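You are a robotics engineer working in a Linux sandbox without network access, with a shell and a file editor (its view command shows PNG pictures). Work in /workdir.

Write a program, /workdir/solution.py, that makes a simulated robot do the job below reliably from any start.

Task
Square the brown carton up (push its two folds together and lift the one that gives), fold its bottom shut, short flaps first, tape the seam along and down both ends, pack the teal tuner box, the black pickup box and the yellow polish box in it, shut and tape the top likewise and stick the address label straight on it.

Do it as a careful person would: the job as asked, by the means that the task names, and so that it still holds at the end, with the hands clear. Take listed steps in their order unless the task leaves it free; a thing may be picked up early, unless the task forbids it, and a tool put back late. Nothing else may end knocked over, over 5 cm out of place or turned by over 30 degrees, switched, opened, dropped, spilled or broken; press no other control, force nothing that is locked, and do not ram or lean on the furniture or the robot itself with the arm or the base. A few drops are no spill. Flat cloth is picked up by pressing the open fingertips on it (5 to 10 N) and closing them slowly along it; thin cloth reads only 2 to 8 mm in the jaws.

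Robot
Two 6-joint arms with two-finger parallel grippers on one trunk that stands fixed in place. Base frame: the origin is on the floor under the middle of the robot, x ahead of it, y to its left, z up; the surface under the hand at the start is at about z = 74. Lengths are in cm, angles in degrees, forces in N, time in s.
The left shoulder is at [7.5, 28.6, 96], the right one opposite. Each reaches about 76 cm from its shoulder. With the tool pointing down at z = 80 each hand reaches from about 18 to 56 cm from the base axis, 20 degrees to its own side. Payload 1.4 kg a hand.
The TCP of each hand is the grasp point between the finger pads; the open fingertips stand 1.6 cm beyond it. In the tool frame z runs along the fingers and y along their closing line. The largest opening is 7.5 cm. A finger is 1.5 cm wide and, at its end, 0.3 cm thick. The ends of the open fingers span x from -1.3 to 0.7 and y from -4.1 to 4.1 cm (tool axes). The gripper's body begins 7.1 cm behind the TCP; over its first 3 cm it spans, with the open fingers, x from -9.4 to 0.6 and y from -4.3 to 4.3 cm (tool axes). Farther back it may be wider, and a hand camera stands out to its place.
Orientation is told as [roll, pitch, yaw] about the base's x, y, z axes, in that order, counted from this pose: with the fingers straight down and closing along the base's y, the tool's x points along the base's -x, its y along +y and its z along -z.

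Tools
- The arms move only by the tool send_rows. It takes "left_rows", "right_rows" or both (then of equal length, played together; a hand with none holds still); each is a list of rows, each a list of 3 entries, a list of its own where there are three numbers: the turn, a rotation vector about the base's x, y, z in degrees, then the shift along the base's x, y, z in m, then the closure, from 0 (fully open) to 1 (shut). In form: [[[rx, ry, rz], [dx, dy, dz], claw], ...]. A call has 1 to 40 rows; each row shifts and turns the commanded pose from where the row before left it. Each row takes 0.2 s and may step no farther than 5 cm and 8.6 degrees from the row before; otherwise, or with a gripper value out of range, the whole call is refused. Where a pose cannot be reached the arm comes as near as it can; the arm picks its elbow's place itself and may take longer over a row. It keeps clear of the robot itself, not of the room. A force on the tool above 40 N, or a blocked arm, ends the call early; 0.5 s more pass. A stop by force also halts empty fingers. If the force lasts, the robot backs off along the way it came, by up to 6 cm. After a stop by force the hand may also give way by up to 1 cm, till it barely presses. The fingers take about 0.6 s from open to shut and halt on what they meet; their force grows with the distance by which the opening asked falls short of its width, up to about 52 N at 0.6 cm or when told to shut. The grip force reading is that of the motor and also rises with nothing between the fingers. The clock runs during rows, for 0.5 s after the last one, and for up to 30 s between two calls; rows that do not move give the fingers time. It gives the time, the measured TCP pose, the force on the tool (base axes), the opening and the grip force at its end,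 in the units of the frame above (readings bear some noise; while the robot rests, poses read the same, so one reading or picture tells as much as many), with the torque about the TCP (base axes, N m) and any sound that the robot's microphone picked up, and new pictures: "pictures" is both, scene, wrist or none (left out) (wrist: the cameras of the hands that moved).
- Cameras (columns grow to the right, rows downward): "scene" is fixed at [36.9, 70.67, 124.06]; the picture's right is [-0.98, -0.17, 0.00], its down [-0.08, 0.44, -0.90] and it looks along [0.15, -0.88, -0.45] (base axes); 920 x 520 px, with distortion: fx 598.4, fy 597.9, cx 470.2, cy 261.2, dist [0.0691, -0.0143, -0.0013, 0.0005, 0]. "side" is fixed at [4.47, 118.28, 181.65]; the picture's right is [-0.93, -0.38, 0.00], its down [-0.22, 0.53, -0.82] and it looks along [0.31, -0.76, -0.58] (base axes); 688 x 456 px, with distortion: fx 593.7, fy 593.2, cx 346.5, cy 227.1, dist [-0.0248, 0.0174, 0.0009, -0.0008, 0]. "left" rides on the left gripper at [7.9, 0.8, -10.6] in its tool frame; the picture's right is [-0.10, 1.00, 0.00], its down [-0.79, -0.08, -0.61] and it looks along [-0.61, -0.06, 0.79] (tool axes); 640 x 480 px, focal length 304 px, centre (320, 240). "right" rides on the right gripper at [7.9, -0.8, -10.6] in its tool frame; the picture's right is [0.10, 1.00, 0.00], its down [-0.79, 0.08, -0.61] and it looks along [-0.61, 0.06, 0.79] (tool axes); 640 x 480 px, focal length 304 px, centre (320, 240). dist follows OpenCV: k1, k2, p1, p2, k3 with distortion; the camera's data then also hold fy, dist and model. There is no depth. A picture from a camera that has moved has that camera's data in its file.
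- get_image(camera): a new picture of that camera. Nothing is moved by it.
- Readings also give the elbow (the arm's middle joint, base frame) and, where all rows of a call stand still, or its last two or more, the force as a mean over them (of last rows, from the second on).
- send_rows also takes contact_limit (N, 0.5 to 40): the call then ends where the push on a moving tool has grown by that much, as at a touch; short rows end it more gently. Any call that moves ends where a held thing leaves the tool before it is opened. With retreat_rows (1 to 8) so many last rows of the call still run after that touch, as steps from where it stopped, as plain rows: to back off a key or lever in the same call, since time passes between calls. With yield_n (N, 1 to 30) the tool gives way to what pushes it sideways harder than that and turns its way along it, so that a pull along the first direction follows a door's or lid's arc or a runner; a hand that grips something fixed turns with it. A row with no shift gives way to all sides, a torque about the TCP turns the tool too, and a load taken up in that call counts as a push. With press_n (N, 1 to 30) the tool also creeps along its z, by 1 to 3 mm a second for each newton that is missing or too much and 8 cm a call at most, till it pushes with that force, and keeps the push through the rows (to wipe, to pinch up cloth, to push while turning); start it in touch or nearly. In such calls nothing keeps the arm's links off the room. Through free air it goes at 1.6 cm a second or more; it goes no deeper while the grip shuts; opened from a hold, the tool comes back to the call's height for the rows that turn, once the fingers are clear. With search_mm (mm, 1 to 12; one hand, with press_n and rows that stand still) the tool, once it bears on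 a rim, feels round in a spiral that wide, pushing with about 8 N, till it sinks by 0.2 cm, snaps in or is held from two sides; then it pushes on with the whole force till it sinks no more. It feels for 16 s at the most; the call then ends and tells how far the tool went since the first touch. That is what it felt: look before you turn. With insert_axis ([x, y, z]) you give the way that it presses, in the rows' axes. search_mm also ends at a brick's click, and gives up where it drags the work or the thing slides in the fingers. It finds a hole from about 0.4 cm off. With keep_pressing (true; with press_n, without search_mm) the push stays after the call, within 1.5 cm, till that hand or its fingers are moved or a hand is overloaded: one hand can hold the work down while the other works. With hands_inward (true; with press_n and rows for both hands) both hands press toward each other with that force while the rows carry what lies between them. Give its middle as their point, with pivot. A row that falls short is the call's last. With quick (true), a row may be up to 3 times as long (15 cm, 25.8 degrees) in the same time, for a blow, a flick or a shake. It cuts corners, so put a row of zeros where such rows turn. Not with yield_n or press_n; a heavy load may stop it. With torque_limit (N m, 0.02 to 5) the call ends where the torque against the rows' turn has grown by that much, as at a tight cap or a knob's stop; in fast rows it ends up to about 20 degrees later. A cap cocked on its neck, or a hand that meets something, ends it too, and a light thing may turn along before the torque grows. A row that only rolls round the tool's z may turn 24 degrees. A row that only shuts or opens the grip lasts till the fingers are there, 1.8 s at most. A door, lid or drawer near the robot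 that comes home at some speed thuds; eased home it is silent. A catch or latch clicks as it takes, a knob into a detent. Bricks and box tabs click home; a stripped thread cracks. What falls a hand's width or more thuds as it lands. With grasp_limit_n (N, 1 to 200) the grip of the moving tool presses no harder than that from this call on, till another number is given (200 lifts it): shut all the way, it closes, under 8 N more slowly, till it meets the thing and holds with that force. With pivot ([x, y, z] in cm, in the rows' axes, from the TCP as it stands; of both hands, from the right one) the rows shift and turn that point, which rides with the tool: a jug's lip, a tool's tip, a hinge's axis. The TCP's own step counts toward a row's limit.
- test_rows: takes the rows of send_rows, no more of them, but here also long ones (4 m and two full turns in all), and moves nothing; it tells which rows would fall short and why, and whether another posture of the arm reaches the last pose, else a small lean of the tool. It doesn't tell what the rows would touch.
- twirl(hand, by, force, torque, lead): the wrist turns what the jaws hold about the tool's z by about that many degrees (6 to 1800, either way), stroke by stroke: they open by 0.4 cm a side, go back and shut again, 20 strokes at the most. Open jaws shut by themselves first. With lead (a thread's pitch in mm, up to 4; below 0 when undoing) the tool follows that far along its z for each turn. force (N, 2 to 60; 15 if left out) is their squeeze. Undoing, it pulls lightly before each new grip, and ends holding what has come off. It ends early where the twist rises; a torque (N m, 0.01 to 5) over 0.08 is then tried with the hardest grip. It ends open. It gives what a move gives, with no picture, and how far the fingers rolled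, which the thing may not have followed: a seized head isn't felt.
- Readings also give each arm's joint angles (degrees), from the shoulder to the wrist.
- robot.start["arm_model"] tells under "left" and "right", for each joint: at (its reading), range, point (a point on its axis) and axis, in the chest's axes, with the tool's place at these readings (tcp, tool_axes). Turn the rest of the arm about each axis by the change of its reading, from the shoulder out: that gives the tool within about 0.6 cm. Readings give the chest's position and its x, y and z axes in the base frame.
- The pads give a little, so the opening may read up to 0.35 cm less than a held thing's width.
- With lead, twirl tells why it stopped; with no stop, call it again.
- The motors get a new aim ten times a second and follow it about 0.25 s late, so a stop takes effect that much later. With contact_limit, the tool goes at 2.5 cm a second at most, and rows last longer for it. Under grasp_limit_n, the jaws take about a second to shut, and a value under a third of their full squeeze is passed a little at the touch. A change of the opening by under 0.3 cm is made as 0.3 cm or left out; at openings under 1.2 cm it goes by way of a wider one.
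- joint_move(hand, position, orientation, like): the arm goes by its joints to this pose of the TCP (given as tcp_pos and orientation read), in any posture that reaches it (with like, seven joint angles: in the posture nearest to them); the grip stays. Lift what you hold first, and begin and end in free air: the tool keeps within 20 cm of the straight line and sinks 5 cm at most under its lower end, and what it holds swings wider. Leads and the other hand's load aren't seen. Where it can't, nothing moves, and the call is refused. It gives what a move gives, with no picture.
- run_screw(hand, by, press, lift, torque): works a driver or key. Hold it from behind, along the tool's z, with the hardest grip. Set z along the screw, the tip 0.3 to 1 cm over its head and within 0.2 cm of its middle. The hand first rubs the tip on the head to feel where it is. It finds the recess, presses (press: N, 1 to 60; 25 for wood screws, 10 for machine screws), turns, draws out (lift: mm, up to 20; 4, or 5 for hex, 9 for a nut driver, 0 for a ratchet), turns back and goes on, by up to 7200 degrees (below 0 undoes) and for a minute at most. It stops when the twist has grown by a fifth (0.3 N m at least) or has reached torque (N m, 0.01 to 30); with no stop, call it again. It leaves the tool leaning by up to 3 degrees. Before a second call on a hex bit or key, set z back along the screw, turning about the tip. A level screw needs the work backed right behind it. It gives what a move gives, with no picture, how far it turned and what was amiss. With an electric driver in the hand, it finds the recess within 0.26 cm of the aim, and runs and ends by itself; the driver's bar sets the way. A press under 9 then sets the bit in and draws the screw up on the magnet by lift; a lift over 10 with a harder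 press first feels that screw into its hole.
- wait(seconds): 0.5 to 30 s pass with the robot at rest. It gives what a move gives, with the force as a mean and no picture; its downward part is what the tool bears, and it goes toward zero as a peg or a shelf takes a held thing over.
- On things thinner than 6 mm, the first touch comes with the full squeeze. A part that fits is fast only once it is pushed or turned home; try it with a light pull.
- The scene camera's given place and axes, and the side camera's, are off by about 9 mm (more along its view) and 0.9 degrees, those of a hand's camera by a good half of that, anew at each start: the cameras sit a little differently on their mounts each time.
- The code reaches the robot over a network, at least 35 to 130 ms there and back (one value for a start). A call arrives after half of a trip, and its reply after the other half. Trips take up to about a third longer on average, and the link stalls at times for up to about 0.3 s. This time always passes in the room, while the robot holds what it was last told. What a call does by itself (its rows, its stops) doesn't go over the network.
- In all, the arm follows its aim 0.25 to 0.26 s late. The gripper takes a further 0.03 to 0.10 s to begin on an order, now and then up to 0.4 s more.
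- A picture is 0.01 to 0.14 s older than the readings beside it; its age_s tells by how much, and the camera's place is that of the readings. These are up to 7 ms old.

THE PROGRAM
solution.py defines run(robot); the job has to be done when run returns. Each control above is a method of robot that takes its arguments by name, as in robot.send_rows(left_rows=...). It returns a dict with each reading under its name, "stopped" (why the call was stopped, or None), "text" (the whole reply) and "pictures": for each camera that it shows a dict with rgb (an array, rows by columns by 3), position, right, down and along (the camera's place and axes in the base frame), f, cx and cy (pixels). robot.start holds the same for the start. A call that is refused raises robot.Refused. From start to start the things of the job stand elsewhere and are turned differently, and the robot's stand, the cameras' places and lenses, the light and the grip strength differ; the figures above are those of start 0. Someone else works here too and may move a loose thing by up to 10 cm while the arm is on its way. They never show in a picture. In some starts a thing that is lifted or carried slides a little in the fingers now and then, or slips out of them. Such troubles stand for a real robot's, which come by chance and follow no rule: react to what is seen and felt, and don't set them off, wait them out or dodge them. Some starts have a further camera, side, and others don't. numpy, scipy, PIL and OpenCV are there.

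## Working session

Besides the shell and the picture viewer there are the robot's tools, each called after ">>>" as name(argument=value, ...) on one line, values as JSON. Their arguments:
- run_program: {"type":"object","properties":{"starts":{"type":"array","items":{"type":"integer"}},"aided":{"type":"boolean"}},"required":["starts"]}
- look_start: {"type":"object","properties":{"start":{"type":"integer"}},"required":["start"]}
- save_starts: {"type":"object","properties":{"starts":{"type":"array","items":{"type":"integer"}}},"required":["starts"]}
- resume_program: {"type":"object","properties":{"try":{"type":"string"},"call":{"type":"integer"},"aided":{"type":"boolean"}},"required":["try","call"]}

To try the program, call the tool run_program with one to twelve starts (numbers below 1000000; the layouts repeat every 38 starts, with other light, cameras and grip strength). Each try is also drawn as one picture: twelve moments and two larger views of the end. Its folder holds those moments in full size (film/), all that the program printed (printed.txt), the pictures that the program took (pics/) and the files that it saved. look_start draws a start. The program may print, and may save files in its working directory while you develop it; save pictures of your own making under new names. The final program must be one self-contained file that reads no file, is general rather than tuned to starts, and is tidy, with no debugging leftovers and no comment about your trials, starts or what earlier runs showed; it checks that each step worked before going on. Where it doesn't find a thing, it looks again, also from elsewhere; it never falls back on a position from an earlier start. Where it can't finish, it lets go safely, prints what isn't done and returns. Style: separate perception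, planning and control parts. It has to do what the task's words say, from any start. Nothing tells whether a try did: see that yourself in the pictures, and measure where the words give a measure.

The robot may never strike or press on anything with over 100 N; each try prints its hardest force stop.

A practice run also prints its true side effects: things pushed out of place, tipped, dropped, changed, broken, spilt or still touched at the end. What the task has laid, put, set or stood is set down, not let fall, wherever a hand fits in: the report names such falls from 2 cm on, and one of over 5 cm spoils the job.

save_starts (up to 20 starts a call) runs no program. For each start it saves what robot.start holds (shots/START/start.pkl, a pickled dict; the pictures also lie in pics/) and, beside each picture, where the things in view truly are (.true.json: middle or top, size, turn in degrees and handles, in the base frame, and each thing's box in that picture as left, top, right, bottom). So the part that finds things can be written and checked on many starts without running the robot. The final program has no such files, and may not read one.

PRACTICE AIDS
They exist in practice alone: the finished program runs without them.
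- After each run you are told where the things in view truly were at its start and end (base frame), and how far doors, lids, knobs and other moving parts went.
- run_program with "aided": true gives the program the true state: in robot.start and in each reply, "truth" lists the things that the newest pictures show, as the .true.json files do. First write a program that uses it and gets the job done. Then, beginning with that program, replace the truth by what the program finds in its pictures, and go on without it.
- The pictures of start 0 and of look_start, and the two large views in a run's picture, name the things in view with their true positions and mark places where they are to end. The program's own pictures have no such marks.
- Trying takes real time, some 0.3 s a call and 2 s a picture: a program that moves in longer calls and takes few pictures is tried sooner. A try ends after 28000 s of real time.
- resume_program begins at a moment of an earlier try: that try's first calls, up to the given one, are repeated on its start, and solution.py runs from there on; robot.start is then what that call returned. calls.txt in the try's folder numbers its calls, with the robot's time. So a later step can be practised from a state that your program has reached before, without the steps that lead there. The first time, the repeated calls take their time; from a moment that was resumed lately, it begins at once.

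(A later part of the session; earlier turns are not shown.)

```bash
cd /workdir && cat src/f2_asquare.py src/f2_clamp.py src/h1_carton.py
```

```text
# ---------------------------------------------------------------- planning: squaring the carton

SHORT_WALL = RIGHT_FOLD - CREASE
TIP_HEIGHTS = (0.9, 1.15, 0.65, 1.0)
OVERBENT = -45
CLEAR_OF_ROBOT = 17.5
OVERRUN = 2.5
FOLD_GRIPS = sorted((abs(offset) / 12 + abs(tilt - 12) / 80, offset, tilt) for offset in (0, -2, 2, -3.6, 3.6) for tilt in (0, 12, 24, 36))


def under_middle(flat, shear):
    """From the frame of the lying tube's front wall to that under its middle."""
    return flat @ Pose(X * WALL_HALF[1] * math.sin(math.radians(shear)))


def stop_stages(found, flat, slide, offset, tilt):
    """The shut left hand's aims: leaning outward, its tip backs the left fold and later shoves the carton along."""
    def aim(x, z, lean=30, ahead=0, down=0, share=0.0, frame=flat):
        axes = frame.R @ turn(X, tilt) @ turn(Y, -lean) @ tool_axes(-Z, -Y)
        corner = vec(-0.3 + np.sign(tilt), 0, 1.6)
        return Aim.at(frame(LEFT_FOLD + slide * share + x, offset, z), axes, corner, frame.R @ vec(ahead, 0, -down), 0.0)

    backing = aim(-0.3, 0, down=7)
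    return {"above": [aim(-1.2, 8, frame=found)], "beside": [aim(-0.9, 0.45, frame=found)],
            "drag": [aim(-0.3, 0.35, ahead=ahead, frame=frame) for ahead, frame in ((0, found), (3, found), (3, flat), (0, flat))],
            "squeeze": [aim(-0.3, 0.35), backing], "pop": [backing],
            "raise": [backing, backing, aim(-0.3, 1.3, 33, 8), aim(-0.3, 1.3, 35, 8, share=0.36), aim(-0.3, 1.3, 39, 8, share=0.72),
                      aim(-0.3, 1.0, 43, 8, share=1), aim(-0.3, 0.7, 43, 8, share=1)],
            "leave": [aim(-2, 2.5, 45, share=1), aim(-8, 9, 40, share=1), aim(-14, 17, 30, share=1)]}


def lift_stages(found, flat, slide, offset, tilt, tip, shear=0):
    """The open right hand's aims: the tip of its outer finger squeezes and lifts the right fold, then both fingers bend it over."""
    def aim(x, z, lean=18, squeeze=0, down=0, share=0.0, pitch=0.0, deep=0.0, frame=flat):
        axes = frame.R @ turn(X, tilt + pitch * max(0, 25 - tilt)) @ turn(Y, lean) @ tool_axes(-Z, -Y)
        corner = vec(0.7 if tilt or pitch else -0.3, -FULL_GAP / 2, 1.6 - deep)
        push = unit(vec(LEFT_FOLD - x, 0, -z)) * squeeze - Z * down
        return Aim.at(frame(x + slide * share, offset, z), axes, corner, frame.R @ push, FULL_GAP)

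    def arc(angle, lean, squeeze=0, down=0, share=1.0, pitch=1.0, deep=0.0):
        x, _, z = vec(CREASE + 0.1, 0, CARD) + turn(Y, -angle) @ X * SHORT_WALL
        return aim(x, z, lean, squeeze, down, share, pitch, deep)

    beside = aim(RIGHT_FOLD + 0.6, tip, frame=found)
    return {"above": [beside.away(Z * 7)], "beside": [beside],
            "drag": [aim(RIGHT_FOLD, tip, 18, squeeze, frame=frame) for squeeze, frame in ((0, found), (3, found), (3, flat), (0, flat))],
            "squeeze": [aim(RIGHT_FOLD + 0.3, tip)] * 2 + [aim(RIGHT_FOLD, tip), aim(RIGHT_FOLD, tip, 18, 8)],
            "pop": [aim(RIGHT_FOLD, tip + 2.5, 18, squeeze) for squeeze in (10, 18, 26)]
            + [arc(22, 18, 18, 0, 0, 0, 0.3), arc(34, 18, 12, 0, 0, 0, 0.4)],
            "raise": [arc(48, 18, 6, 0, 0, 0, 0.45), arc(62, 18, 3, 0, 0, 0, 0.5), arc(62, 17, 9, 0, 0, 0.3, 0.2),
                      arc(72, 15, 9, 0, 0.36, 0.6, 0.2), arc(86, 12, 9, 0, 0.72, 0.9, 0.2), arc(100, 8, 9, deep=0.2), arc(102, -4, 9, 8)],
            "leave": [arc(102, -4, 4, 10)],
            "again": [arc(87 - shear, -4).away(flat.R @ vec(1, 0, 4)), arc(87 - shear, -4).away(flat.R[:, 0]), arc(90 - shear, -4, 3, 3),
                      arc(95 - shear / 2, -4, 3, 4), arc(100, -4, 0, 8)],
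            "bend": [arc(angle, -4, 0, 10) for angle in (112, 125, 135, 142)],
            "release": [arc(angle, -4, 0, down) for angle, down in ((130, 6), (115, 4), (100, 2))]
            + [arc(90, -4).away(flat.R @ vec(out, 0, up)) for out, up in ((0, 0.3), (3.5, 0.5), (4, 5))]}


def plan_bending(room, middle, shear, left):
    """The right hand's aims that bend the open tube over once more."""
    flat = under_middle(middle, -shear)
    options = ((cost, {name: aims for name, aims in lift_stages(flat, flat, 0, *grip, 1, shear).items() if name in ("again", "bend", "release")})
               for cost, *grip in FOLD_GRIPS)
    return room.choose("right", options, left, ignore=[CARTON], least=0.0, enough=1.2)


def plan_squaring(room, found, tip):
    """Both hands' aims for each stage of squaring, and the frame of the front wall afterwards."""
    conditions = dict(ignore=(CARTON, "table"), least=-1.0, enough=1.2)
    best, plan = -math.inf, None
    for slide, aside in itertools.product(sorted(range(4, 13, 2), key=lambda slide: abs(found(slide + OVERRUN, 0, 0)[1] - 1)), (0, 1.5)):
        tube = lying(under_middle(found @ Pose(X * slide), OVERBENT), OVERBENT).blocks()
        corners = np.vstack([line(*block.corners()[[0, 3, 7, 4, 0]]) for block in tube])
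        drag = found.R[:, 0] * aside + X * max(0, CLEAR_OF_ROBOT - corners[corners[:, 2] > TABLE_Z + 8, 0].min())
        flat = found.shifted(drag)
        left = room.rank("left", ((cost, stop_stages(found, flat, slide, *grip)) for cost, *grip in FOLD_GRIPS), **conditions)
        right = room.rank("right", ((cost, lift_stages(found, flat, slide, *grip, tip)) for cost, *grip in FOLD_GRIPS), **conditions)
        ease = min(left[0], right[0], room.space(corners + drag, [CARTON]) - 0.3) - aside / 3
        if ease > best + 0.15:
            best, plan = ease, ({"left": left[1], "right": right[1]}, flat @ Pose(X * (slide + OVERRUN)))
        if best > 0.5:
            break
    if best < -1.2:
        raise Trouble("there is no room to square the carton")
    return plan


# ---------------------------------------------------------------- planning: carrying the carton between both hands

CLAMP_FORCE = 8.0
SKEW = 4.0
END_FACE = WALL_HALF[0] + CARD / 2
SIDE_FACE = WALL_HALF[1] + CARD / 2


def clamp_options(hand, lines):
    """Ways for a shut hand to press on an end wall while the line between the hands (x) goes through a list of poses."""
    inward = -SIDE[hand] * X
    stations = ([(lines[0], out, 0) for out in (2.2, 0.6, -0.1)] + [(line, 0, CLAMP_FORCE) for line in lines]
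                + [(lines[-1], out, 0) for out in (0, 2.2)])
    for lean, side, twist in itertools.product((38, 46, 30, 54), range(-75, 76, 15), range(0, 360, 15)):
        axes = turn(X, side) @ turn(Y, -SIDE[hand] * lean) @ tool_axes(inward, Y) @ turn(Z, twist)
        facing = inward @ axes
        if facing[0] > 0.25:
            corner = vec(0.7, 0.25 * np.sign(facing[1]), 1.6)
            yield abs(lean - 38) / 60 + 1.5 * abs(facing[1]) + 4 * max(0, 0.5 - facing[0]), [
                Aim.at(line(-inward * (END_FACE + out)), line.R @ axes, corner, line.R @ inward * force, 0.0) for line, out, force in stations]


def plan_clamp(room, lines):
    """Both hands' aims for a list of lines between them. They keep out of the space in which the carton may turn."""
    touched = [[Block(line, (2 * END_FACE, 30, 30))] for line in lines[:1] * 3 + lines + lines[-1:] * 2]
    return {hand: room.choose(hand, clamp_options(hand, lines), ignore=[CARTON], touched=touched, least=0.5, enough=2.0) for hand in SIDE}


def level(pose, across, height, dip=0.0, swing=0.0):
    """A line along a pose's x, at a distance across it and a height over the table; it may dip and swing by some degrees."""
    place = pose(0, across, 0)
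    return Pose((*place[:2], TABLE_Z + height), turn(Z, pose.yaw + swing) @ turn(Y, dip))


def stand_up_lines(tube, goal):
    """The lying tube, taken near its bottom end, swings upright as it is lifted. The tube's y points to that end.
    The line is skewed so that the push works against the creases, which want to fold the tube flat."""
    rising = [level(tube, 4.2, height, SKEW * math.cos(swung), SKEW * math.sin(swung))
              for height, swung in ((7.5, 0), (13, 0.4), (17, 0.8), (19.8, 1.3))]
    over = level(goal, 0.8, 19.8, 0, SKEW)
    return rising + [rising[-1].toward(over, 0.5), over, over.shifted(-Z * 2.5)]


def shift_lines(below, carton, goal):
    swing = SKEW if below > SHUT_HEIGHT else 0
    return [level(carton.toward(goal, s), 0, below + 3 + lift, 0, swing) for s, lift in ((0, 0), (0, 1.2), (0.5, 1.2), (1, 1.2), (1, 0))]


def turn_over_lines(carton, goal):
    """The carton, taken low and to one side, rolls over as it is lifted, and is let down about the edge of its bottom."""
    rising = ((2, 9.1), (0.5, 11.5), (-1.5, 13.2), (-2.5, 14), (-2.5, 15.5))
    sinking = ((10, 15.5), (7.5, 13.7), (3.6, 12.8), (0.4, 11.2), (-2, 9.3))
    return [level(carton, *station) for station in rising] + [level(goal, *station) for station in sinking]


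def outline(block):
    return Shape().solid(block, None, 3.0).rims


def plan_carry(room, make_lines, start, goal, below):
    """Takes the carton from a level frame as far toward another as arms and room allow. Returns the aims and the frame reached."""
    for share in (1, 0.8, 0.6, 0.4, 0.2, 0):
        reached = start.toward(goal, share)
        if share and room.space(outline(standing(reached, below).hull()), [CARTON]) < 1.2:
            continue
        try:
            return plan_clamp(room, make_lines(start, reached)), reached
        except Trouble:
            continue
    raise Trouble("the hands have no room to take the carton")


# ---------------------------------------------------------------- control: squaring and carrying the carton

SQUARE_ENOUGH = 11


class Skill:
    def __init__(self, eyes):
        self.eyes, self.arms, self.room = eyes, eyes.arms, eyes.room

    def spread(self):
        """How far apart the points are with which the two hands work."""
        return float(np.linalg.norm(self.arms.place("left") - self.arms.place("right")))


class Squaring(Skill):
    """Opens the flat carton to a square tube."""

    def square(self):
        """Returns the frame of the front wall, on which the tube lies."""
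        arms = self.arms
        for tip in TIP_HEIGHTS:
            stages, after = self.approach(tip)

            def go(stage, pace, hands=SIDE):
                arms.move({hand: stages[hand][stage] for hand in hands}, pace)

            go("beside", 1.2)
            arms.settle(*SIDE, within=0.1)
            if np.linalg.norm(stages["left"]["drag"][0].place - stages["left"]["drag"][-1].place) > 0.5:
                go("drag", 0.5)
            go("squeeze", 0.35)
            go("pop", 0.5)
            if 33.5 < self.spread() < 37.2:
                break
            self.give_up(stages)
        else:
            raise Trouble("its fold does not give")
        go("raise", 0.9)
        go("leave", 2.0)
        go("bend", 1.0, ["right"])
        go("release", 1.0, ["right"])
        return after

    def true_up(self, middle):
        """Bends the tube over again while it leans. Returns the level frame under its middle."""
        for tries_left in (2, 1, 0):
            middle, shear = self.eyes.tube(middle)
            if shear < SQUARE_ENOUGH:
                return middle
            if tries_left:
                self.arms.travel("left", REST["left"])
                stages = plan_bending(self.room, middle, shear, self.arms.posture("left"))
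                self.arms.travel("right", stages["again"][0])
                for aims in (stages["again"][1:] + stages["bend"], stages["release"]):
                    self.arms.move({"right": aims}, 1.0)
                middle = under_middle(middle, -shear)
        raise Trouble("it does not stay square")

    def approach(self, tip):
        for _ in range(4):
            stages, after = plan_squaring(self.room, self.eyes.places[CARTON], tip)
            for hand in SIDE:
                self.arms.travel(hand, stages[hand]["above"][0])
            if self.eyes.stays(CARTON, *SIDE):
                return stages, after
        raise Trouble("it does not stay in its place")

    def give_up(self, stages):
        """Lowers a fold that has not given, or lets go of one that has slipped, and lifts both hands off."""
        arms, held = self.arms, stages["right"]["squeeze"][-1]
        if self.spread() > 37.2:
            arms.move({"right": [held.changed(push=held.push / 2), stages["right"]["squeeze"][0]]}, 0.8)
        for hand in SIDE:
            arms.relax(hand)
        arms.move({hand: arms.aim[hand].away(Z * 6) for hand in SIDE}, 1.2)


class Carrying(Skill):
    """Moves the carton by pressing it between both hands."""

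    def clamp(self, aims):
        """Returns whether the hands held the carton all the way."""
        arms = self.arms

        def go(part, pace):
            arms.move({hand: aims[hand][part] for hand in SIDE}, pace)

        for hand in SIDE:
            arms.travel(hand, aims[hand][0])
        go(1, 1.2)
        arms.settle(*SIDE)
        go(slice(2, 4), 0.4)
        held = max(np.linalg.norm(arms.miss(hand)) for hand in SIDE) < 1.5
        for k in range(4, len(aims["left"]) - 2, 2):
            if held:
                go(slice(k, min(k + 2, len(aims["left"]) - 2)), 1.0)
                held = self.spread() > 2 * END_FACE - 1.7
        arms.move({hand: [aim.away(-unit(aim.push) * out) for out in (0, 2.5)] for hand, aim in arms.aim.items()}, 0.7)
        return held

    def stand_up(self, middle, goal):
        """Tries to set the lying tube on its top end. Returns whether it stands."""
        aims, reached = plan_carry(self.room, stand_up_lines, middle @ Pose(R=turn(Z, 180)), goal, OPEN_HEIGHT)
        if not self.clamp(aims):
            return False
        self.eyes.expect(standing(reached, OPEN_HEIGHT))
        self.eyes.standing()
        return True

    def shift(self, goal, flaps=(0, 0)):
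        """Brings the standing carton to a level frame."""
        eyes = self.eyes
        for _ in range(4):
            start, below = eyes.carton.ground, eyes.carton.below
            shift, spin = start.gap(goal)
            if shift < 1.2 and spin < 3:
                return
            aims, reached = plan_carry(self.room, functools.partial(shift_lines, below), start, goal, below)
            if self.clamp(aims):
                eyes.expect(standing(reached, below))
            eyes.standing(flaps)

    def turn_over(self, goal):
        """Turns the carton from its open top on to its shut bottom."""
        for _ in range(3):
            aims, reached = plan_carry(self.room, turn_over_lines, self.eyes.carton.ground, goal, SHUT_HEIGHT)
            if self.clamp(aims):
                self.eyes.expect(standing(reached, SHUT_HEIGHT))
                return self.eyes.standing()
            self.eyes.standing((90, 90))
        raise Trouble("the hands do not get hold of it")
```

```bash
cd /workdir && cat src/g_eyes.py src/h2_folding.py src/f2_flaps.py src/h9_job.py
```

```text
# ---------------------------------------------------------------- control: looking

SURVEY = ((34, -30, 100, -10, -5, 40), (36, -28, 104, -30, 15, 70), (48, -12, 98, 10, -25, 60), (28, -6, 90, -30, -15, 80),
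          (42, -4, 96, 0, -45, 15), (44, -26, 98, 0, -35, -10), (34, -12, 104, 0, -18, 0), (32, -2, 96, 10, -20, -55),
          (34, 0, 108, 20, 10, -65), (36, -24, 90, 30, 15, -90), (32, -28, 106, 20, 0, -90), (42, -22, 106, 10, -20, -40))
UNSEEN = [Block(Pose((60, 0, TABLE_Z + 4)), (200, 200, 10)), Block(Pose((50, -62, 100)), (200, 40, 200)),
          Block(Pose((50, 0, TABLE_Z), turn(Y, 24)) @ Pose((10, 0, 14)), (20, 200, 30))]
SIGHT = unit(vec(0, -0.3, 1))


def mirrored(hand, x, y, z, roll, pitch, yaw, gap=None):
    """An aim that is given for the right hand, for either hand."""
    s = -SIDE[hand]
    return Aim(Pose((x, s * y, z), from_rpy((s * roll, pitch, s * yaw))), gap=gap)


REST = {hand: mirrored(hand, 30, -32, 104, 0, -20, 0) for hand in SIDE}


def sight_options(hand, mount, target, distance, heading, drop, gap, here):
    """Ways to get a target into the free part of the hand's picture, seen about along a heading and from a height angle."""
    upright = tool_axes(SIGHT, X).T
    for swing, more, roll, back in itertools.product((0, -20, 20, -40, 40, -60, 60), (0, 12, -12, 25), range(-90, 91, 30), (0, 5)):
        way = turn(Z, heading + swing) @ turn(Y, drop + more) @ X
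        axes = tool_axes(way, turn(Z, heading + swing) @ Y) @ turn(Z, roll) @ upright
        pose = Pose(target - way * (distance + back), axes) @ mount.inv()
        yield abs(swing) / 50 + abs(more) / 25 + back / 10 + here.gap(pose)[1] / 200, [Aim(pose, gap=gap)]


class Eyes:
    """Takes pictures with the hands' cameras and keeps track of where the things are."""

    def __init__(self, arms):
        self.arms, self.room = arms, arms.room
        self.places, self.table, self.carton = {}, None, None

    def survey(self):
        """Looks over the table from many sides, learns the arms' errors from the pictures and finds the things."""
        arms, views = self.arms, []
        self.room.blocks["surroundings"] = UNSEEN
        for hand in SIDE:
            arms.travel(hand, REST[hand])
        for hand in SIDE:
            for spot in SURVEY:
                arms.travel(hand, mirrored(hand, *spot, FULL_GAP))
                views.append(arms.look(hand, slack=31))
            arms.travel(hand, REST[hand])
        arms.recalibrate(calibrate(views, match_features(views)))
        self.table = find_table(views)
        for name, thing in THINGS.items():
            self.note(name, find(thing, views, self.table) or self.seek(name))
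        self.room.bound(self.table, find_leaflet(views, self.table), self.places[GUN])

    def note(self, name, pose):
        self.places[name] = pose
        self.room.put(name, pose)
        return pose

    def forget(self, name):
        self.places.pop(name, None)
        self.room.blocks.pop(name, None)

    def screens(self, *shown):
        return self.room.obstacles(("table", "surroundings", *shown))

    def look_at(self, hand, target, distance, heading=None, drop=52):
        """A view of a place; unless a heading is given, from the hand's own side."""
        arms = self.arms
        heading = Pose(R=tool_axes(Z, target - arm_base(hand))).yaw if heading is None else heading
        options = sight_options(hand, arms.models[hand].mount, target, distance, heading, drop, arms.opening[hand], arms.pose(hand))
        aims = self.room.choose(hand, sorted(options, key=lambda option: option[0]), arms.posture(OTHER[hand]), arms.load[hand], least=2.0, enough=2.6)
        arms.travel(hand, aims[0])
        return arms.look(hand)

    def seek(self, name):
        """Looks over the whole table for a thing, with whichever hands are free to."""
        views = []
        hands = sorted(SIDE, key=lambda hand: (hand == "left") != (name == GUN))
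        for hand in (hand for hand in hands if self.arms.aim[hand].push @ Z > -1):
            for x, y in ((35, 32), (55, 28), (45, 5), (30, 12)):
                try:
                    views.append(self.look_at(hand, vec(x, SIDE[hand] * y, TABLE_Z), 34))
                except Trouble:
                    continue
            self.arms.travel(hand, REST[hand])
            pose = find(THINGS[name], views, self.table, self.screens(name)) if views else None
            if pose:
                return pose
        raise Trouble(f"the {name} is not to be seen")

    def locate(self, name, views):
        """Where a thing lies now: near where it was, as some views show, or else wherever further looks find it."""
        thing, last = THINGS[name], self.places[name]
        fit = Fit(thing.shape, views, self.screens(name))
        pose = fit.search(last, 1, 5)
        if fit.agreement(pose)[0] > 1.25 * SOUND_FIT:
            return self.note(name, pose)
        hand = views[0].hand
        wider = [self.look_at(hand, last.p, 32, heading) for heading in (None, 60 * SIDE[hand])]
        return self.note(name, find(thing, views + wider, self.table, self.screens(name)) or self.seek(name))

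    def stays(self, name, *hands):
        """Whether a thing still lies where it was, as the hands see it from where they are."""
        last, before = self.places[name], [self.arms.aim[hand] for hand in hands]
        shift, spin = last.gap(self.locate(name, [self.arms.look(hand) for hand in hands]))
        if shift < 0.9 and spin < 4:
            self.note(name, last)
        return self.places[name] is last and all(aim is self.arms.aim[hand] for aim, hand in zip(before, hands))

    def refresh(self, name, hand):
        """Looks at a thing that a hand has just let go of."""
        self.locate(name, [self.arms.look(hand)])

    def inspect(self, build, guess, flaps=(0, 0), hands=tuple(SIDE), shears=(3, 16)):
        """Looks at the opened carton, which build makes for a shear in a level frame. Returns that frame and the shear."""
        middle, views = (guess @ build(0).pose).p, []
        for distance, heading, reach, swing in ((36, 50, 3, 10), (42, 10, 12, 40)):
            views += [self.look_at(hand, middle, distance, -SIDE[hand] * heading) for hand in hands]
            pose, shear, agreement = fit_carton(build, guess, views, flaps, self.screens(CARTON), reach, swing, shears)
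            if agreement > SOUND_CARTON:
                return pose, shear
        raise Trouble("the carton is not as it should be")

    def expect(self, carton, above=OPEN_HEIGHT):
        self.places.pop(CARTON, None)
        self.carton, self.room.blocks[CARTON] = carton, [carton.hull(above)]
        return carton

    def tube(self, middle):
        """The level frame under the middle of the lying carton, and its shear."""
        self.expect(lying(middle))
        middle, shear = self.inspect(functools.partial(lying, Pose()), middle, shears=(4, 18, 32))
        self.expect(lying(middle, shear))
        return middle, shear

    def standing(self, flaps=(0, 0), **ways):
        """The carton, which stands about where it was expected."""
        below, above = self.carton.below, SHUT_HEIGHT + FLAP * max(0, math.cos(math.radians(np.hstack(flaps).min())))
        self.expect(self.carton, above)
        frame, shear = self.inspect(functools.partial(standing, Pose(), below), self.carton.ground, flaps, **ways)
        return self.expect(standing(frame, below, shear), above)


# ---------------------------------------------------------------- control: folding the flaps

FULL_GRIP = 200.0
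SHUT = (90, 90)


class Folding(Skill):
    """Folds the four flaps of the carton's upper end in and holds them down."""

    def shut(self):
        """Leaves the right hand pressing across the seam; returns its aims for moving beside it."""
        self.short_flaps()
        self.long_flaps(self.far_flap())
        return self.hold_down()

    def short_flaps(self):
        """The open left hand is left holding them, with a fingertip on each."""
        arms, carton = self.arms, self.eyes.carton
        left, right = plan_short_flaps(self.room, carton)
        arms.travel("left", left[0])
        arms.travel("right", right[0])
        arms.move({"left": left[1], "right": right[1]})
        arms.settle(*SIDE)
        arms.move({"left": left[2:], "right": right[2:]}, 1.0)
        arms.move({"left": [left[5].away(0), left[4].away(0), left[3].away(Z), span_aim(carton, 28, 0)]}, 1.2)
        arms.settle("left")
        arms.move({"left": [span_aim(carton, *station) for station in ((45, 0.2), (60, 0.5), (76, 0.9), (93, 1.0))]}, 1.0)
        seam = carton.pose.R[:, 0]
        arms.move({"left": arms.aim["left"].changed(push=-Z * 6, point=vec(0.7, 0, 1.6)),
                   "right": [right[7].away(shift) for shift in (0, Z * 2 - seam * 2, Z * 9 - seam * 6)]}, 1.5)

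    def far_flap(self):
        """Bends the far long flap over the short ones; the right hand keeps hold of it. Returns that hand's aims."""
        arms, carton = self.arms, self.eyes.standing((90, 0), hands=["right"])
        far = plan_far_flap(self.room, carton, arms.posture("left"))
        arms.travel("right", far[0])
        arms.move({"right": far[1]}, 1.2)
        arms.settle("right")
        arms.grip("right", 0.0, grasp_limit_n=FULL_GRIP)
        arms.move({"right": far[3:6] + [far[5].changed(gap=far[6].gap)] + far[6:]}, 1.0)
        arms.withdraw("left", 12)
        arms.move({"right": [far[6].away(0), far[5].changed(gap=far[6].gap), far[5]]}, 1.0)
        return far

    def long_flaps(self, far):
        """Bends the near long flap down, while the right hand braces the carton by the far one; both stay half shut."""
        arms, carton = self.arms, self.eyes.standing((85, (0, PINCHED_UP_TO)), hands=["left"])
        near = plan_near_flap(self.room, carton, arms.posture("right"))
        arms.travel("left", near[0])
        arms.move({"left": near[1]}, 1.2)
        arms.settle("left")
        yielding = [far[5]] * 6 + [far[5].toward(far[4], 0.5)]
        against = [aim.changed(push=aim.push - other.push * vec(0.9, 0.9, 0)) for aim, other in zip(yielding, near[2:])]
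        arms.move({"left": near[2:], "right": against}, 0.8)
        arms.move({"left": [aim.away(0) for aim in near[7:4:-1]] + [near[5].away(Z * 4 + carton.pose.R[:, 1] * 2)]}, 1.5)
        arms.move({"right": far[4].changed(gap=3.0).away(0)}, rest=1)
        arms.withdraw("right", 5)

    def hold_down(self):
        arms, carton = self.arms, self.eyes.standing((85, 40))
        arms.travel("left", REST["left"])
        aims = plan_hold(self.room, carton)
        arms.travel("right", aims[0])
        arms.settle("right")
        arms.move({"right": aims[1:5]}, 0.8)
        self.eyes.expect(carton, SHUT_HEIGHT)
        return aims[5:]


# ---------------------------------------------------------------- planning: folding the flaps

CREASE_TORQUE = (31.0, 46.0)
SPAN_OFFSET = 2.4
HOLD_FORCE = 19.0
FAR_FLAP_ANGLES = (0, 18, 35, 45, 56, 71)
PINCHED_UP_TO = 45


def crease_force(axis, angle, reach):
    return CREASE_TORQUE[axis] / reach * np.interp(angle, (0, 11, 60), (0, 1, 0.8))


def fold_options(carton, axis, side, stations, offsets, drag=0.0):
    """Ways to fold a flap with the pad of the outer finger; stations are (angle, reach from the hinge, gap)."""
    upright = carton.flap(axis, side, 0)
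    across, out = upright.R[:, 0], upright.R[:, 2]
    tilts = [(tilt, fade) for tilt in range(-48, 49, 12) for fade in (0, 0.004)[:1 + (abs(tilt) > 20)]]
    for offset, camera, (tilt, fade), lean, growth in itertools.product(offsets, (1, -1), tilts, (0, 12, 24, 36), (0, 0.15, 0.3)):
        aims = []
        for angle, reach, gap in stations:
            flap = carton.flap(axis, side, angle)
            axes = turn(across, lean + growth * angle) @ turn(out, tilt * (1 - fade * angle)) @ tool_axes(-Z, camera * across)
            outer = np.sign(axes[:, 1] @ out)
            corner = vec(-0.3 - np.sign(round(axes[2, 0], 3)), outer * (gap / 2 + 0.25 * (lean + (1 + growth) * angle > 90)), 1.6)
            push = -(flap.R[:, 2] + flap.R[:, 1] * drag * math.cos(math.radians(angle))) * crease_force(axis, angle, reach)
            place = flap(0, reach, CARD / 2) + carton.pose.R[:, 1 - axis] * offset
            aims.append(Aim.at(place, axes, corner, push, gap))
        beside = aims[0].away(out * (aims[0].gap / 2 - 0.5))
        yield lean / 60 + growth / 2 + abs(tilt) / 150 + abs(offset - offsets[0]) / 10, [beside.away(Z * 3.5), beside] + aims


def span_aim(carton, angle, load=1.0):
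    """The open left hand with one fingertip on the left short flap; at 90 degrees the other meets the right one."""
    flap = carton.flap(0, 1, angle)
    side = carton.pose.R[:, 1]
    axes = turn(carton.pose.R[:, 0], -28) @ tool_axes(-Z, side)
    corner = vec(0.7, FULL_GAP / 2, 1.6)
    reach = WALL_HALF[0] - FULL_GAP / 2
    return Aim.at(flap(SPAN_OFFSET, reach, CARD / 2), axes, corner, -flap.R[:, 2] * load * crease_force(0, angle, reach), FULL_GAP)


def pinch_options(carton):
    """Ways for the right hand to take the far long flap by its corner, turn it, and push it on with the jaws ajar."""
    seam = carton.pose.R[:, 0]
    for tilt in range(30, 81, 5):
        aims = []
        for angle in FAR_FLAP_ANGLES:
            flap, held = carton.flap(1, -1, angle), carton.flap(1, -1, min(angle, PINCHED_UP_TO))
            axes = turn(held.R[:, 2], tilt) @ tool_axes(-held.R[:, 1], -seam)
            if angle <= PINCHED_UP_TO:
                aims.append(Aim.at(flap(0, 6.6, 0) - seam * 9.4, axes, vec(-0.3, 0, 0.3), -Z * max(0, angle - 20) / 3.5, 0.0))
            else:
                pad = vec(0.7, np.sign(axes[:, 1] @ held.R[:, 2]) * 1.3, 1.6)
                aims.append(Aim.at(flap(0, 5.4, CARD / 2) - seam * 8.5, axes, pad, -Z * 13, 2.6))
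        around = aims[0].changed(gap=3.0)
        yield abs(tilt - 55) / 100, [around.away(-around.pose.R[:, 2] * 4.5), around] + aims


def fin_options(carton):
    """Ways for the shut right hand to press both long flaps down with the edge of its fin, laid across the seam,
    and later to press beside the seam."""
    tip = vec(-1.3, 0, 1.6)
    stations = ((4.2, 9.0, 0), (4.2, 6.3, 1), (3.8, 4.0, 6), (3.4, 1.8, 11), (2.6, 0.0, HOLD_FORCE),
                (2.6, 1.5, 0), (-5.0, 1.5, 0), (-5.0, 0.0, HOLD_FORCE - 2))
    for along, swing, roll in itertools.product((1, 4, 7), (95, 80, 65, 50), (0, -15, -30)):
        axes = carton.pose.R @ turn(Z, swing) @ turn(Y, 2 - roll / 6) @ turn(X, roll) @ tool_axes(X - Z, X + Z)
        aims = [Aim.at(carton.pose(along, across, SHUT_HEIGHT + height), axes, tip, -Z * force, 0.0) for across, height, force in stations]
        yield abs(swing - 85) / 60 + abs(roll) / 40 + abs(along - 3) / 12, aims


def plan_short_flaps(room, carton):
    """The aims with which the left and the right hand fold the short flaps in."""
    stations = {"left": [(angle, 6.4, 4.0) for angle in (0, 20, 40, 60, 75, 75, 75)],
                "right": [(0, 6.6, 3.8), (20, 6.6, 3.8), (40, 6.6, 3.8), (60, 6.4, 3.8), (78, 6.1, 3.8), (90, 5.3, 1.5), (102, 4.6, 1.5)]}
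    touched = {hand: [carton.blocks(max(20, angle)) for angle, _, _ in some[:1] * 2 + some] for hand, some in stations.items()}
    left = room.choose("left", fold_options(carton, 0, 1, stations["left"], [2.5]), ignore=[CARTON], touched=touched["left"])
    others = [aim.posture("left") for aim in left[:-1] + [span_aim(carton, 92)]]
    right = room.choose("right", fold_options(carton, 0, -1, stations["right"], [2.5, 1.5, 3.5]), others, ignore=[CARTON], touched=touched["right"])
    return left, right


def plan_far_flap(room, carton, left):
    """The right hand's aims at the far long flap: near it, about it, and at each of its angles."""
    touched = [carton.blocks(92, (-4, angle))[:-1] for angle in (0, 0) + FAR_FLAP_ANGLES]
    return room.choose("right", pinch_options(carton), left, ignore=[CARTON], touched=touched, least=0.3)


def plan_near_flap(room, carton, right):
    """The left hand's aims that push the near long flap down while the right hand holds the far one."""
    stations = [(angle, reach, 4.5) for angle, reach in ((0, 6.9), (12, 7.0), (24, 7.0), (38, 7.0), (56, 6.8), (74, 6.5), (91, 6.2))]
    touched = [carton.blocks(92, (max(20, angle), PINCHED_UP_TO)) for angle, _, _ in stations[:1] * 2 + stations]
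    return room.choose("left", fold_options(carton, 1, 1, stations, [-3, -1]), right, ignore=[CARTON], touched=touched)


# ---------------------------------------------------------------- the job

class Job:
    def __init__(self, robot):
        self.eyes = Eyes(Arms(robot, Room()))
        self.arms, self.room = self.eyes.arms, self.eyes.room
        self.squaring, self.carrying, self.folding = Squaring(self.eyes), Carrying(self.eyes), Folding(self.eyes)
        self.taping, self.packing, self.labelling = Taping(self.eyes), Packing(self.eyes), Labelling(self.eyes)
        self.bench = self.lying = self.gun_home = self.aside = None

    def look_round(self):
        self.eyes.survey()
        self.bench, self.gun_home = plan_work_place(self.room, self.eyes.table), self.eyes.places[GUN]

    def square_up(self):
        self.lying = self.squaring.true_up(self.squaring.square())

    def stand_up(self):
        for _ in range(3):
            if self.carrying.stand_up(self.lying, self.bench):
                return self.carrying.shift(self.bench)
            self.lying = self.squaring.true_up(self.lying)
        raise Trouble("the hands do not get hold of it")

    def fold(self):
        self.aside = self.folding.shut()

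    def tape(self):
        self.taping.pick_up()
        self.taping.tape(self.aside)
        self.taping.lay_down()
        self.eyes.standing(SHUT, shears=[0])

    def turn_over(self):
        self.carrying.turn_over(self.bench)
        self.carrying.shift(self.bench)

    def pack(self):
        self.arms.travel("left", REST["left"])
        for name in BOXES:
            self.packing.pack(name)
        self.eyes.standing(shears=[0])

    def label(self):
        self.arms.travel("left", REST["left"])
        style, spot = self.labelling.peel()
        self.labelling.lay(style, spot)
        self.labelling.press(spot)

    def tidy_up(self):
        self.taping.swing([self.gun_home])
        for hand in SIDE:
            self.arms.travel(hand, REST[hand])
```

```bash
cd /workdir && cat src/f2_gun.py src/h3_taping.py src/x_dev.py exp/e41.py exp/all.py
```

```text
# ---------------------------------------------------------------- planning: the tape gun

def handle_grasp(along, pitch, camera):
    """The tool's pose in the gun's frame, with the hand's camera toward the nose (1) or the handle's end (-1)."""
    return Pose((along, HANDLE_Y, -0.5), tool_axes(turn(Y, -pitch) @ -Z, X * camera))


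TAPE_FORCE = 8.0
TAPING_GRASP = handle_grasp(-6.0, 0, 1)
PARKS = [Pose((x, y, TABLE_Z + GUN_WIDTH / 2), turn(Z, heading)) @ Pose(-ROLL)
         for x, y, heading in itertools.product(range(32, 41, 2), range(22, 33, 2), (25, 32, 39, 46, 53))]


def gun_load(grasp):
    return placed(GUN_BALLS, grasp.inv())


def swing_poses(start, goal, count=6):
    """Poses of the lying gun on the way from one pose to another, turning about its roll."""
    hub = Pose(ROLL)
    return [(start @ hub).toward(goal @ hub, k / (count - 1)) @ hub.inv() for k in range(count)]


def swing_options(poses):
    for along, pitch in itertools.product((-7.5, -9.0, -10.5), (20, 10, 0, -10, -20, -30)):
        aims = [Aim(pose @ handle_grasp(along, pitch, -1), gap=0.0) for pose in poses]
        first, last = aims[0].changed(gap=6.0), aims[-1].changed(gap=6.0)
        yield abs(pitch) / 40 + abs(along + 9) / 10, [first.away(Z * 6), first] + aims + [last, last.away(Z * 6)]


def plan_swing(room, start, goals, other):
    """The left hand's aims that drag the lying gun to the first of some poses that it can be brought to."""
    for goal in goals:
        poses = swing_poses(start, goal)
        if min(room.space(pose(GUN_BALLS[:, :3]), [GUN]) for pose in poses[1:]) < 2.3:
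            continue
        touched = [[block.on(pose) for block in GUN_BLOCKS[:2]] for pose in poses[:1] * 2 + poses + poses[-1:] * 2]
        aims = room.rank("left", swing_options(poses), other, ignore=(GUN, "table"), touched=touched, least=0.4, enough=2.0)[1]
        if aims:
            return aims, goal
    raise Trouble("there is no room to turn the tape gun")


def taking_aims(gun):
    around = Aim(gun @ TAPING_GRASP, gap=6.0)
    return [around.away(Z * 6), around]


def taking_ease(room, gun):
    return min(room.ease("left", aim, ignore=(GUN, "table")) for aim in taking_aims(gun))


def park_worth(room, table, gun):
    """How well the gun lies on the table, clear of other things, and to hand for taping."""
    place = min(room.space(gun(GUN_BALLS[:, :3]), [GUN]) - 2.1, -table.distances(gun(GUN_MIDDLE) - Z * 10) - 1.5)
    return place if place < 0 else min(place, taking_ease(room, gun))


def plan_parks(room, table):
    """The poses in which the gun may lie for the left hand to take it up for taping, the best first."""
    return sorted(PARKS, key=lambda gun: np.linalg.norm(gun(ROLL)[:2] - (36, 28)) / 30 - park_worth(room, table, gun))[:12]


def gun_on(carton, along, height, handle):
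    """The gun with its roller at a place over the seam and its handle raised by an angle from the way it goes."""
    nose = turn(Y, -handle) @ -X
    axes = carton.pose.R @ np.column_stack([nose, np.cross(Y, nose), Y])
    return Pose(carton.pose(along, 0, height) - axes @ ROLLER, axes)


def roller_aim(carton, along, height, handle, ahead=0.0, up=0.0):
    """The left hand's aim that puts the roller at a place over the seam and presses it ahead and up."""
    return Aim(gun_on(carton, along, height, handle) @ TAPING_GRASP, carton.pose.R @ vec(ahead, 0, up), TAPING_GRASP.inv()(ROLLER), 0.0)


def taping_strokes(carton):
    """The aims of the strokes that lay the tape up the right wall, along the seam and down the left wall, and cut it."""
    end, top, press = WALL_HALF[0] + CARD / 2 + ROLLER_RADIUS, SHUT_HEIGHT + ROLLER_RADIUS, TAPE_FORCE
    strokes = {"near": [(-end - 3, 0.6, 88), (-end - 0.6, 0.6, 88)],
               "start": [(-end, 0.6, 88, press)],
               "up": [(-end, 0.2, 88, press), (-end, 4.4, 88, press)],
               "over": [(-end - 0.4, 4.4, 88), (-end - 0.4, top + 0.8, 88), (-10, top + 0.8, 88), (-10, top, 88, 0, -press - 2),
                        (-6.8, top, 86, 0, -press - 2)],
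               "along": [(-1, top, 68, 0, -press - 1), (5, top, 52, 0, -press), (9.9, top, 42, 0, -press)],
               "down": [(9.9, top + 0.7, 42), (end + 0.7, top + 0.7, 38), (end + 0.6, 4.3, 36), (end, 4.3, 36, -press), (end, 0.3, 36, -press)],
               "cut": [(end, -0.7, 38, -4), (end, -0.7, 58, -4), (end + 3, -0.2, 52)]}
    return {name: [roller_aim(carton, *station) for station in stations] for name, stations in strokes.items()}


def plan_hold(room, carton):
    """The right hand's aims that hold the flaps down, clear of the left hand's strokes with the gun."""
    strokes = taping_strokes(carton)
    if min(aim.margin("left") for aims in strokes.values() for aim in aims) < 3:
        raise Trouble("the carton stands where it cannot be taped")
    early, late = (Sweep([aim.posture("left", gun_load(TAPING_GRASP)) for name in names for aim in strokes[name]])
                   for names in (("near", "up", "over"), ("along", "down", "cut")))
    return room.choose("right", fin_options(carton), [None] * 4 + [early] * 3 + [late], ignore=[CARTON], least=0.0)


WORK_PLACES = ((41, 2, 38), (43.5, -1, 38), (41, -1, 38), (43.5, 2, 41), (41, 5, 39), (43.5, -4, 36), (38.5, 2, 43), (38.5, 5, 43))


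def plan_work_place(room, table):
    """The level frame at which the carton is folded and taped: well on the table, with room to take the gun and for its strokes."""
    def worth(frame):
        cartons = [standing(frame, below) for below in (OPEN_HEIGHT, SHUT_HEIGHT)]
        aims = [aim for carton in cartons for stroke in taping_strokes(carton).values() for aim in stroke]
        then = room.having(CARTON, [cartons[0].hull(SHUT_HEIGHT)])
        return min(min(room.clearance(aim.posture("left", gun_load(TAPING_GRASP)), ignore=(GUN, CARTON, "table")) for aim in aims),
                   room.space(outline(cartons[0].hull()), [CARTON]) - 1, -table.distances(frame.p - Z * 19) - 8.5,
                   max(park_worth(then, table, gun) for gun in PARKS) + 0.5, 2.0)

    return max((Pose((x, y, TABLE_Z), turn(Z, heading)) for x, y, heading in WORK_PLACES), key=worth)


# ---------------------------------------------------------------- control: the tape gun

HANDLE_GAP = (1.4, 2.6)


class Taping(Skill):
    """Works the tape gun with the left hand."""

    def grasp(self, over, around):
        """Shuts the jaws on the handle, unless the gun no longer lies where it did. Returns whether they hold it."""
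        arms = self.arms
        arms.travel("left", over)
        if not self.eyes.stays(GUN, "left"):
            return False
        arms.move({"left": around}, 1.5)
        arms.settle("left")
        arms.grip("left", 0.0, grasp_limit_n=FULL_GRIP)
        if not self.holds():
            self.let_go(around, over)
        return self.holds()

    def holds(self):
        return HANDLE_GAP[0] < self.arms.gap("left") < HANDLE_GAP[1]

    def let_go(self, around, over):
        self.arms.move({"left": around}, rest=2)
        self.arms.move({"left": over}, 1.5)

    def swing(self, goals):
        """Drags the lying gun to one of some poses. Returns whether it did."""
        aims, goal = plan_swing(self.room, self.eyes.places[GUN], goals, self.arms.posture("right"))
        if not self.grasp(*aims[:2]):
            return False
        self.arms.move({"left": aims[3:-2]}, 1.5)
        self.let_go(*aims[-2:])
        self.eyes.note(GUN, goal)
        self.eyes.refresh(GUN, "left")
        return True

    def pick_up(self):
        """Turns the gun on the table till it can be taken as taping needs it, and lifts it."""
        arms, eyes = self.arms, self.eyes
        for _ in range(7):
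            parks = plan_parks(self.room, eyes.table)
            if taking_ease(self.room, eyes.places[GUN]) < min(0.8, taking_ease(self.room, parks[0]) - 0.7):
                self.swing(parks)
            elif self.grasp(*taking_aims(eyes.places[GUN])):
                eyes.forget(GUN)
                arms.load["left"], arms.weight["left"] = gun_load(TAPING_GRASP), (GUN_WEIGHT, TAPING_GRASP.inv()(GUN_MIDDLE))
                arms.move({"left": arms.aim["left"].away(Z * 7)}, 1.2)
                return
        raise Trouble("the hand does not get hold of the tape gun")

    def lay_down(self):
        arms, parks = self.arms, plan_parks(self.room, self.eyes.table)
        over, around = taking_aims(parks[0])
        arms.travel("left", over.changed(gap=0.0))
        arms.settle("left")
        arms.move({"left": around.changed(gap=0.0, push=-Z * 3)}, 0.8)
        arms.load["left"], arms.weight["left"] = None, (0.0, FINGERTIP)
        self.let_go(around, over)
        self.eyes.note(GUN, parks[0])
        self.eyes.refresh(GUN, "left")

    def stroke(self, aims):
        self.arms.move({"left": aims}, 0.7)

    def tape(self, aside):
        """Tapes the seam while the right hand holds the flaps down; aside are its aims for making way."""
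        arms, strokes = self.arms, taping_strokes(self.eyes.carton)
        arms.travel("left", strokes["near"][0])
        arms.move({"left": strokes["near"][1]}, 1.0)
        arms.settle("left")
        for name in ("start", "up", "over"):
            self.stroke(strokes[name])
        arms.move({"right": aside}, 1.0)
        for name in ("along", "down", "cut"):
            self.stroke(strokes[name])
        arms.move({"right": aside[1]}, 1.5)


# ---- development helpers (not part of the final program)
import time, pickle, os, traceback
np.set_printoptions(precision=1, suppress=True, linewidth=200)
_LOG = open("log.txt", "w")
def log(*a):
    print(*[round(float(x), 2) if isinstance(x, (float, np.floating)) else x for x in a], file=_LOG, flush=True)
_KINDS = {c.__name__: c for c in (Pose, Block, Drum, Aim, ArmModel, Carton)}
def plain(o):
    if type(o).__name__ in _KINDS: return {"__k": type(o).__name__, **{k: plain(v) for k, v in vars(o).items()}}
    if isinstance(o, dict): return {k: plain(v) for k, v in o.items()}
    if isinstance(o, (list, tuple)): return type(o)(plain(v) for v in o)
    return o
def unplain(o):
    if isinstance(o, dict) and "__k" in o:
        r = object.__new__(_KINDS[o["__k"]]); vars(r).update({k: unplain(v) for k, v in o.items() if k != "__k"}); return r
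    if isinstance(o, dict): return {k: unplain(v) for k, v in o.items()}
    if isinstance(o, (list, tuple)): return type(o)(unplain(v) for v in o)
    return o
def _data(o): return {k: plain(v) for k, v in vars(o).items() if k not in ("robot", "room", "arms", "eyes", "reply", "random", "views") and not isinstance(v, Skill) and not callable(v) or isinstance(v, Pose)}
def _parts(job): return dict(job=job, arms=job.arms, room=job.room, eyes=job.eyes, **{k: v for k, v in vars(job).items() if isinstance(v, Skill)})
class Spy:
    def __init__(s, robot):
        s.robot, s.start, s.Refused, s.n, s.truth, s.arms, s.wall, s.offset = robot, robot.start, robot.Refused, 0, {}, None, None, np.zeros(3)
        s.take(robot.start); s.dump = open("replies.pkl", "wb"); s.shots = open("shots.pkl", "wb"); s.pics = 0
    def take(s, r):
        for t in r.get("truth", []) or []:
            s.truth[t["name"]] = dict(t, n=s.n)
            if t["name"].endswith("wall"): s.axis = np.array(t["axis"]); s.wall = round(180 - t["now"], 1) if "back" in t["name"] else t["now"]
    def get_image(s, **k):
        r = s.robot.get_image(**k); s.n += 1; s.take(r); return r
    def wait(s, **k):
        s.n += 1; return s.robot.wait(**k)
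    def send_rows(s, **k):
        r = s.robot.send_rows(**k); s.n += 1; s.take(r)
        pickle.dump((s.n, {a: b for a, b in r.items() if a != "pictures"}, dict(s.truth)), s.dump); s.dump.flush()
        line = f"#{s.n} t{r['t']:.0f}"
        for h in SIDE:
            if h + "_rows" in k:
                P = s.arms.models[h].tool(np.delete(np.array(r[h + "_joint angles"], float), 2))
                line += f" {h[0]} {P(FINGERTIP)} F{np.linalg.norm(r[h + '_force']):.0f} g{r[h + '_finger_gap']}"
        extra = [l[:160] for l in r["text"].split("\n") if l and not l.startswith(("t:", "left_", "right_", "chest", "left joints", "right joints", "truth", "stops so far"))]
        log(line, "w", s.wall, r["stopped"] or "", *extra)
        return r
    def carton(s):
        c = s.truth["brown carton"]; ey = -unit(s.axis); ex = turn(Z, c["yaw"]) @ X; ex = unit(ex - ey * (ex @ ey)); ez = np.cross(ex, ey)
        w = math.radians(s.wall)
        return Pose(np.array(c["centre"]) + s.offset + ez * (0.17 + 8 * math.sin(w)) + ex * 8 * math.cos(w), np.column_stack([ex, -ez, ey]))
    def state(s, cam="scene"):
        if cam: s.get_image(camera=cam)
        T = s.truth
        if "brown carton" not in T or s.wall is None: return
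        K = s.carton(); now = lambda end: [round(T.get(f"brown carton {w} {end} flap", {}).get("now", -99)) for w in ("left", "right", "front", "back")]
        log("   TRUE", K.p, round(K.yaw % 180, 1), "up", round(math.degrees(math.acos(np.clip(K.R[2, 2], -1, 1)))), "wall", s.wall, "B", now("bottom"), "T", now("top"))
def watch(cls, name, after=None, before=None):
    f = getattr(cls, name)
    def g(self, *a, **k):
        if before: before(self, *a, **k)
        r = f(self, *a, **k)
        if after: after(self, r, *a, **k)
        return r
    setattr(cls, name, g)
def watch_fn(name, after):
    f = globals()[name]
    def g(*a, **k):
        t = time.process_time(); r = f(*a, **k); after(r, time.process_time() - t, *a, **k); return r
    globals()[name] = g
TRUE_NAMES = {CARTON: ("brown carton", 0, 360), GUN: ("red tape gun", 0, 360), LABEL: ("address label", 90, 360), **{n: (n, 0, 180) for n in BOXES}}
def rig(robot, resume=None):
    spy = Spy(robot); job = Job(spy); spy.arms = job.arms
    if resume:
        state = pickle.load(open("/workdir/runs/" + resume + ".pkl", "rb")); spy.n, spy.offset = state["n"], state["offset"]; spy.truth = {**state["truth"], **spy.truth}
        for k, o in _parts(job).items(): vars(o).update(unplain(state.get(k, {})))
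    def shot(arms, v, *a, **k):
        pickle.dump(dict(n=spy.n, hand=v.hand, readings=v.readings, gap=v.gap, balls=v.balls, f=v.f, centre=v.centre, errors=arms.models[v.hand].errors,
                         jpg=cv2.imencode(".png", v.rgb)[1] if spy.n < 0 else None, truth=dict(spy.truth), offset=spy.offset), spy.shots); spy.shots.flush()
    watch(Arms, "look", shot)
    def noted(eyes, r, name, pose):
        tn, dy, per = TRUE_NAMES[name]; t = spy.truth.get(tn)
        if t: log("   note", name, pose.p[:2], round(pose.yaw), "err", (pose.p - t["centre"] - spy.offset)[:2], round(wrap(pose.yaw - t["yaw"] - dy, per), 1))
    watch(Eyes, "note", noted)
    def surveyed(eyes, r):
        d = [eyes.places[n].p - spy.truth[t[0]]["centre"] for n, t in TRUE_NAMES.items() if t[0] in spy.truth]
        if d: spy.offset = np.median(d, axis=0) * (1, 1, 0)
        log("   offset", spy.offset, "table", eyes.table.corners()[0, :2], [np.round(m.errors[:6], 1) for m in eyes.arms.models.values()])
    watch(Eyes, "survey", surveyed)
    watch_fn("find_leaflet", lambda r, t, views, table: pickle.dump((dict(leaflet=(r.p, r.R), table=table.corners()[0, :2]), spy.truth), open("world.pkl", "wb")))
    def fitted(r, t, build, guess, views, *a):
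        K = r[0] @ build(r[1]).pose; log("   SEEN", K.p, round(K.yaw % 180, 1), "shear", r[1], "agree", r[2], "views", len(views), "cpu", t); spy.state(None)
    watch_fn("fit_carton", fitted)
    watch(Fit, "agreement", lambda fit, r, pose: spy.n > 70 and len(fit.shape.spots) and log("   agree", np.round(np.array(r) * 100)))
    return spy, job
def play(spy, job, steps):
    for step in steps.split():
        pickle.dump(dict({k: _data(o) for k, o in _parts(job).items()}, n=spy.n, offset=spy.offset, truth=spy.truth), open(f"{step}.pkl", "wb"))
        log("==", step, "from call", spy.n, "cpu", round(time.process_time()))
        try: getattr(job, step.rstrip("2"))()
        except Trouble as e:
            log("!! TROUBLE", e, [f"{f.name}:{f.lineno}" for f in traceback.extract_tb(e.__traceback__)[1:]]); print("trouble in", step, e); spy.state(); return False
        except Exception:
            log(traceback.format_exc()); raise
    pickle.dump(dict({k: _data(o) for k, o in _parts(job).items()}, n=spy.n, offset=spy.offset, truth=spy.truth), open("end.pkl", "wb"))
    log("== end from call", spy.n, "cpu", round(time.process_time())); print("all done"); return True
ALL = "look_round square_up stand_up fold tape turn_over pack fold2 tape2 label tidy_up"
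def hooks(spy, job):
    watch(Squaring, "spread", lambda s, r: (log("   spread", r), spy.state()))
    watch_fn("plan_carry", lambda r, t, room, f, a, b, c: log("   carry", a.p[:2], round(a.yaw), "->", r[1].p[:2], round(r[1].yaw), "goal", b.p[:2], round(b.yaw), "cpu", t))
    watch_fn("plan_swing", lambda r, t, *a: log("   swing", r[1](ROLL)[:2], round(r[1].yaw), "cpu", t))
    watch_fn("plan_clamp", lambda r, t, room, lines: log("   facing", *[np.round(10 * unit(a[3].push) @ a[3].pose.R) for a in r.values()]))
    watch_fn("plan_work_place", lambda r, t, *a: log("   bench", r.p[:2], round(r.yaw), "cpu", t))
    for name in ("short_flaps", "far_flap", "long_flaps", "hold_down"):
        watch(Folding, name, lambda s, r, *a, name=name: (log("   after", name, *[s.arms.miss(h) for h in SIDE]), spy.state()))
    watch(Taping, "stroke", lambda s, r, aims: log("   stroke miss", s.eyes.carton.pose.R.T @ s.arms.miss("left")))
    watch(Packing, "put_in", lambda s, r, name, aims: name in spy.truth and log("   in carton", name, s.eyes.carton.pose.inv()(spy.truth[name]["centre"] + spy.offset), spy.truth[name].get("tilt")))
    def label(s, r, *a):
        spy.get_image(camera="scene"); t = spy.truth.get("address label"); K = s.eyes.carton.pose
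        if t: log("   label", K.inv()(t["centre"] + spy.offset), wrap(t["yaw"] + 90 - K.yaw, 180), t.get("tilt"))
    for name in ("peel", "lay", "press"): watch(Labelling, name, label)
def run(robot):
    spy, job = rig(robot); hooks(spy, job); play(spy, job, ALL)
```

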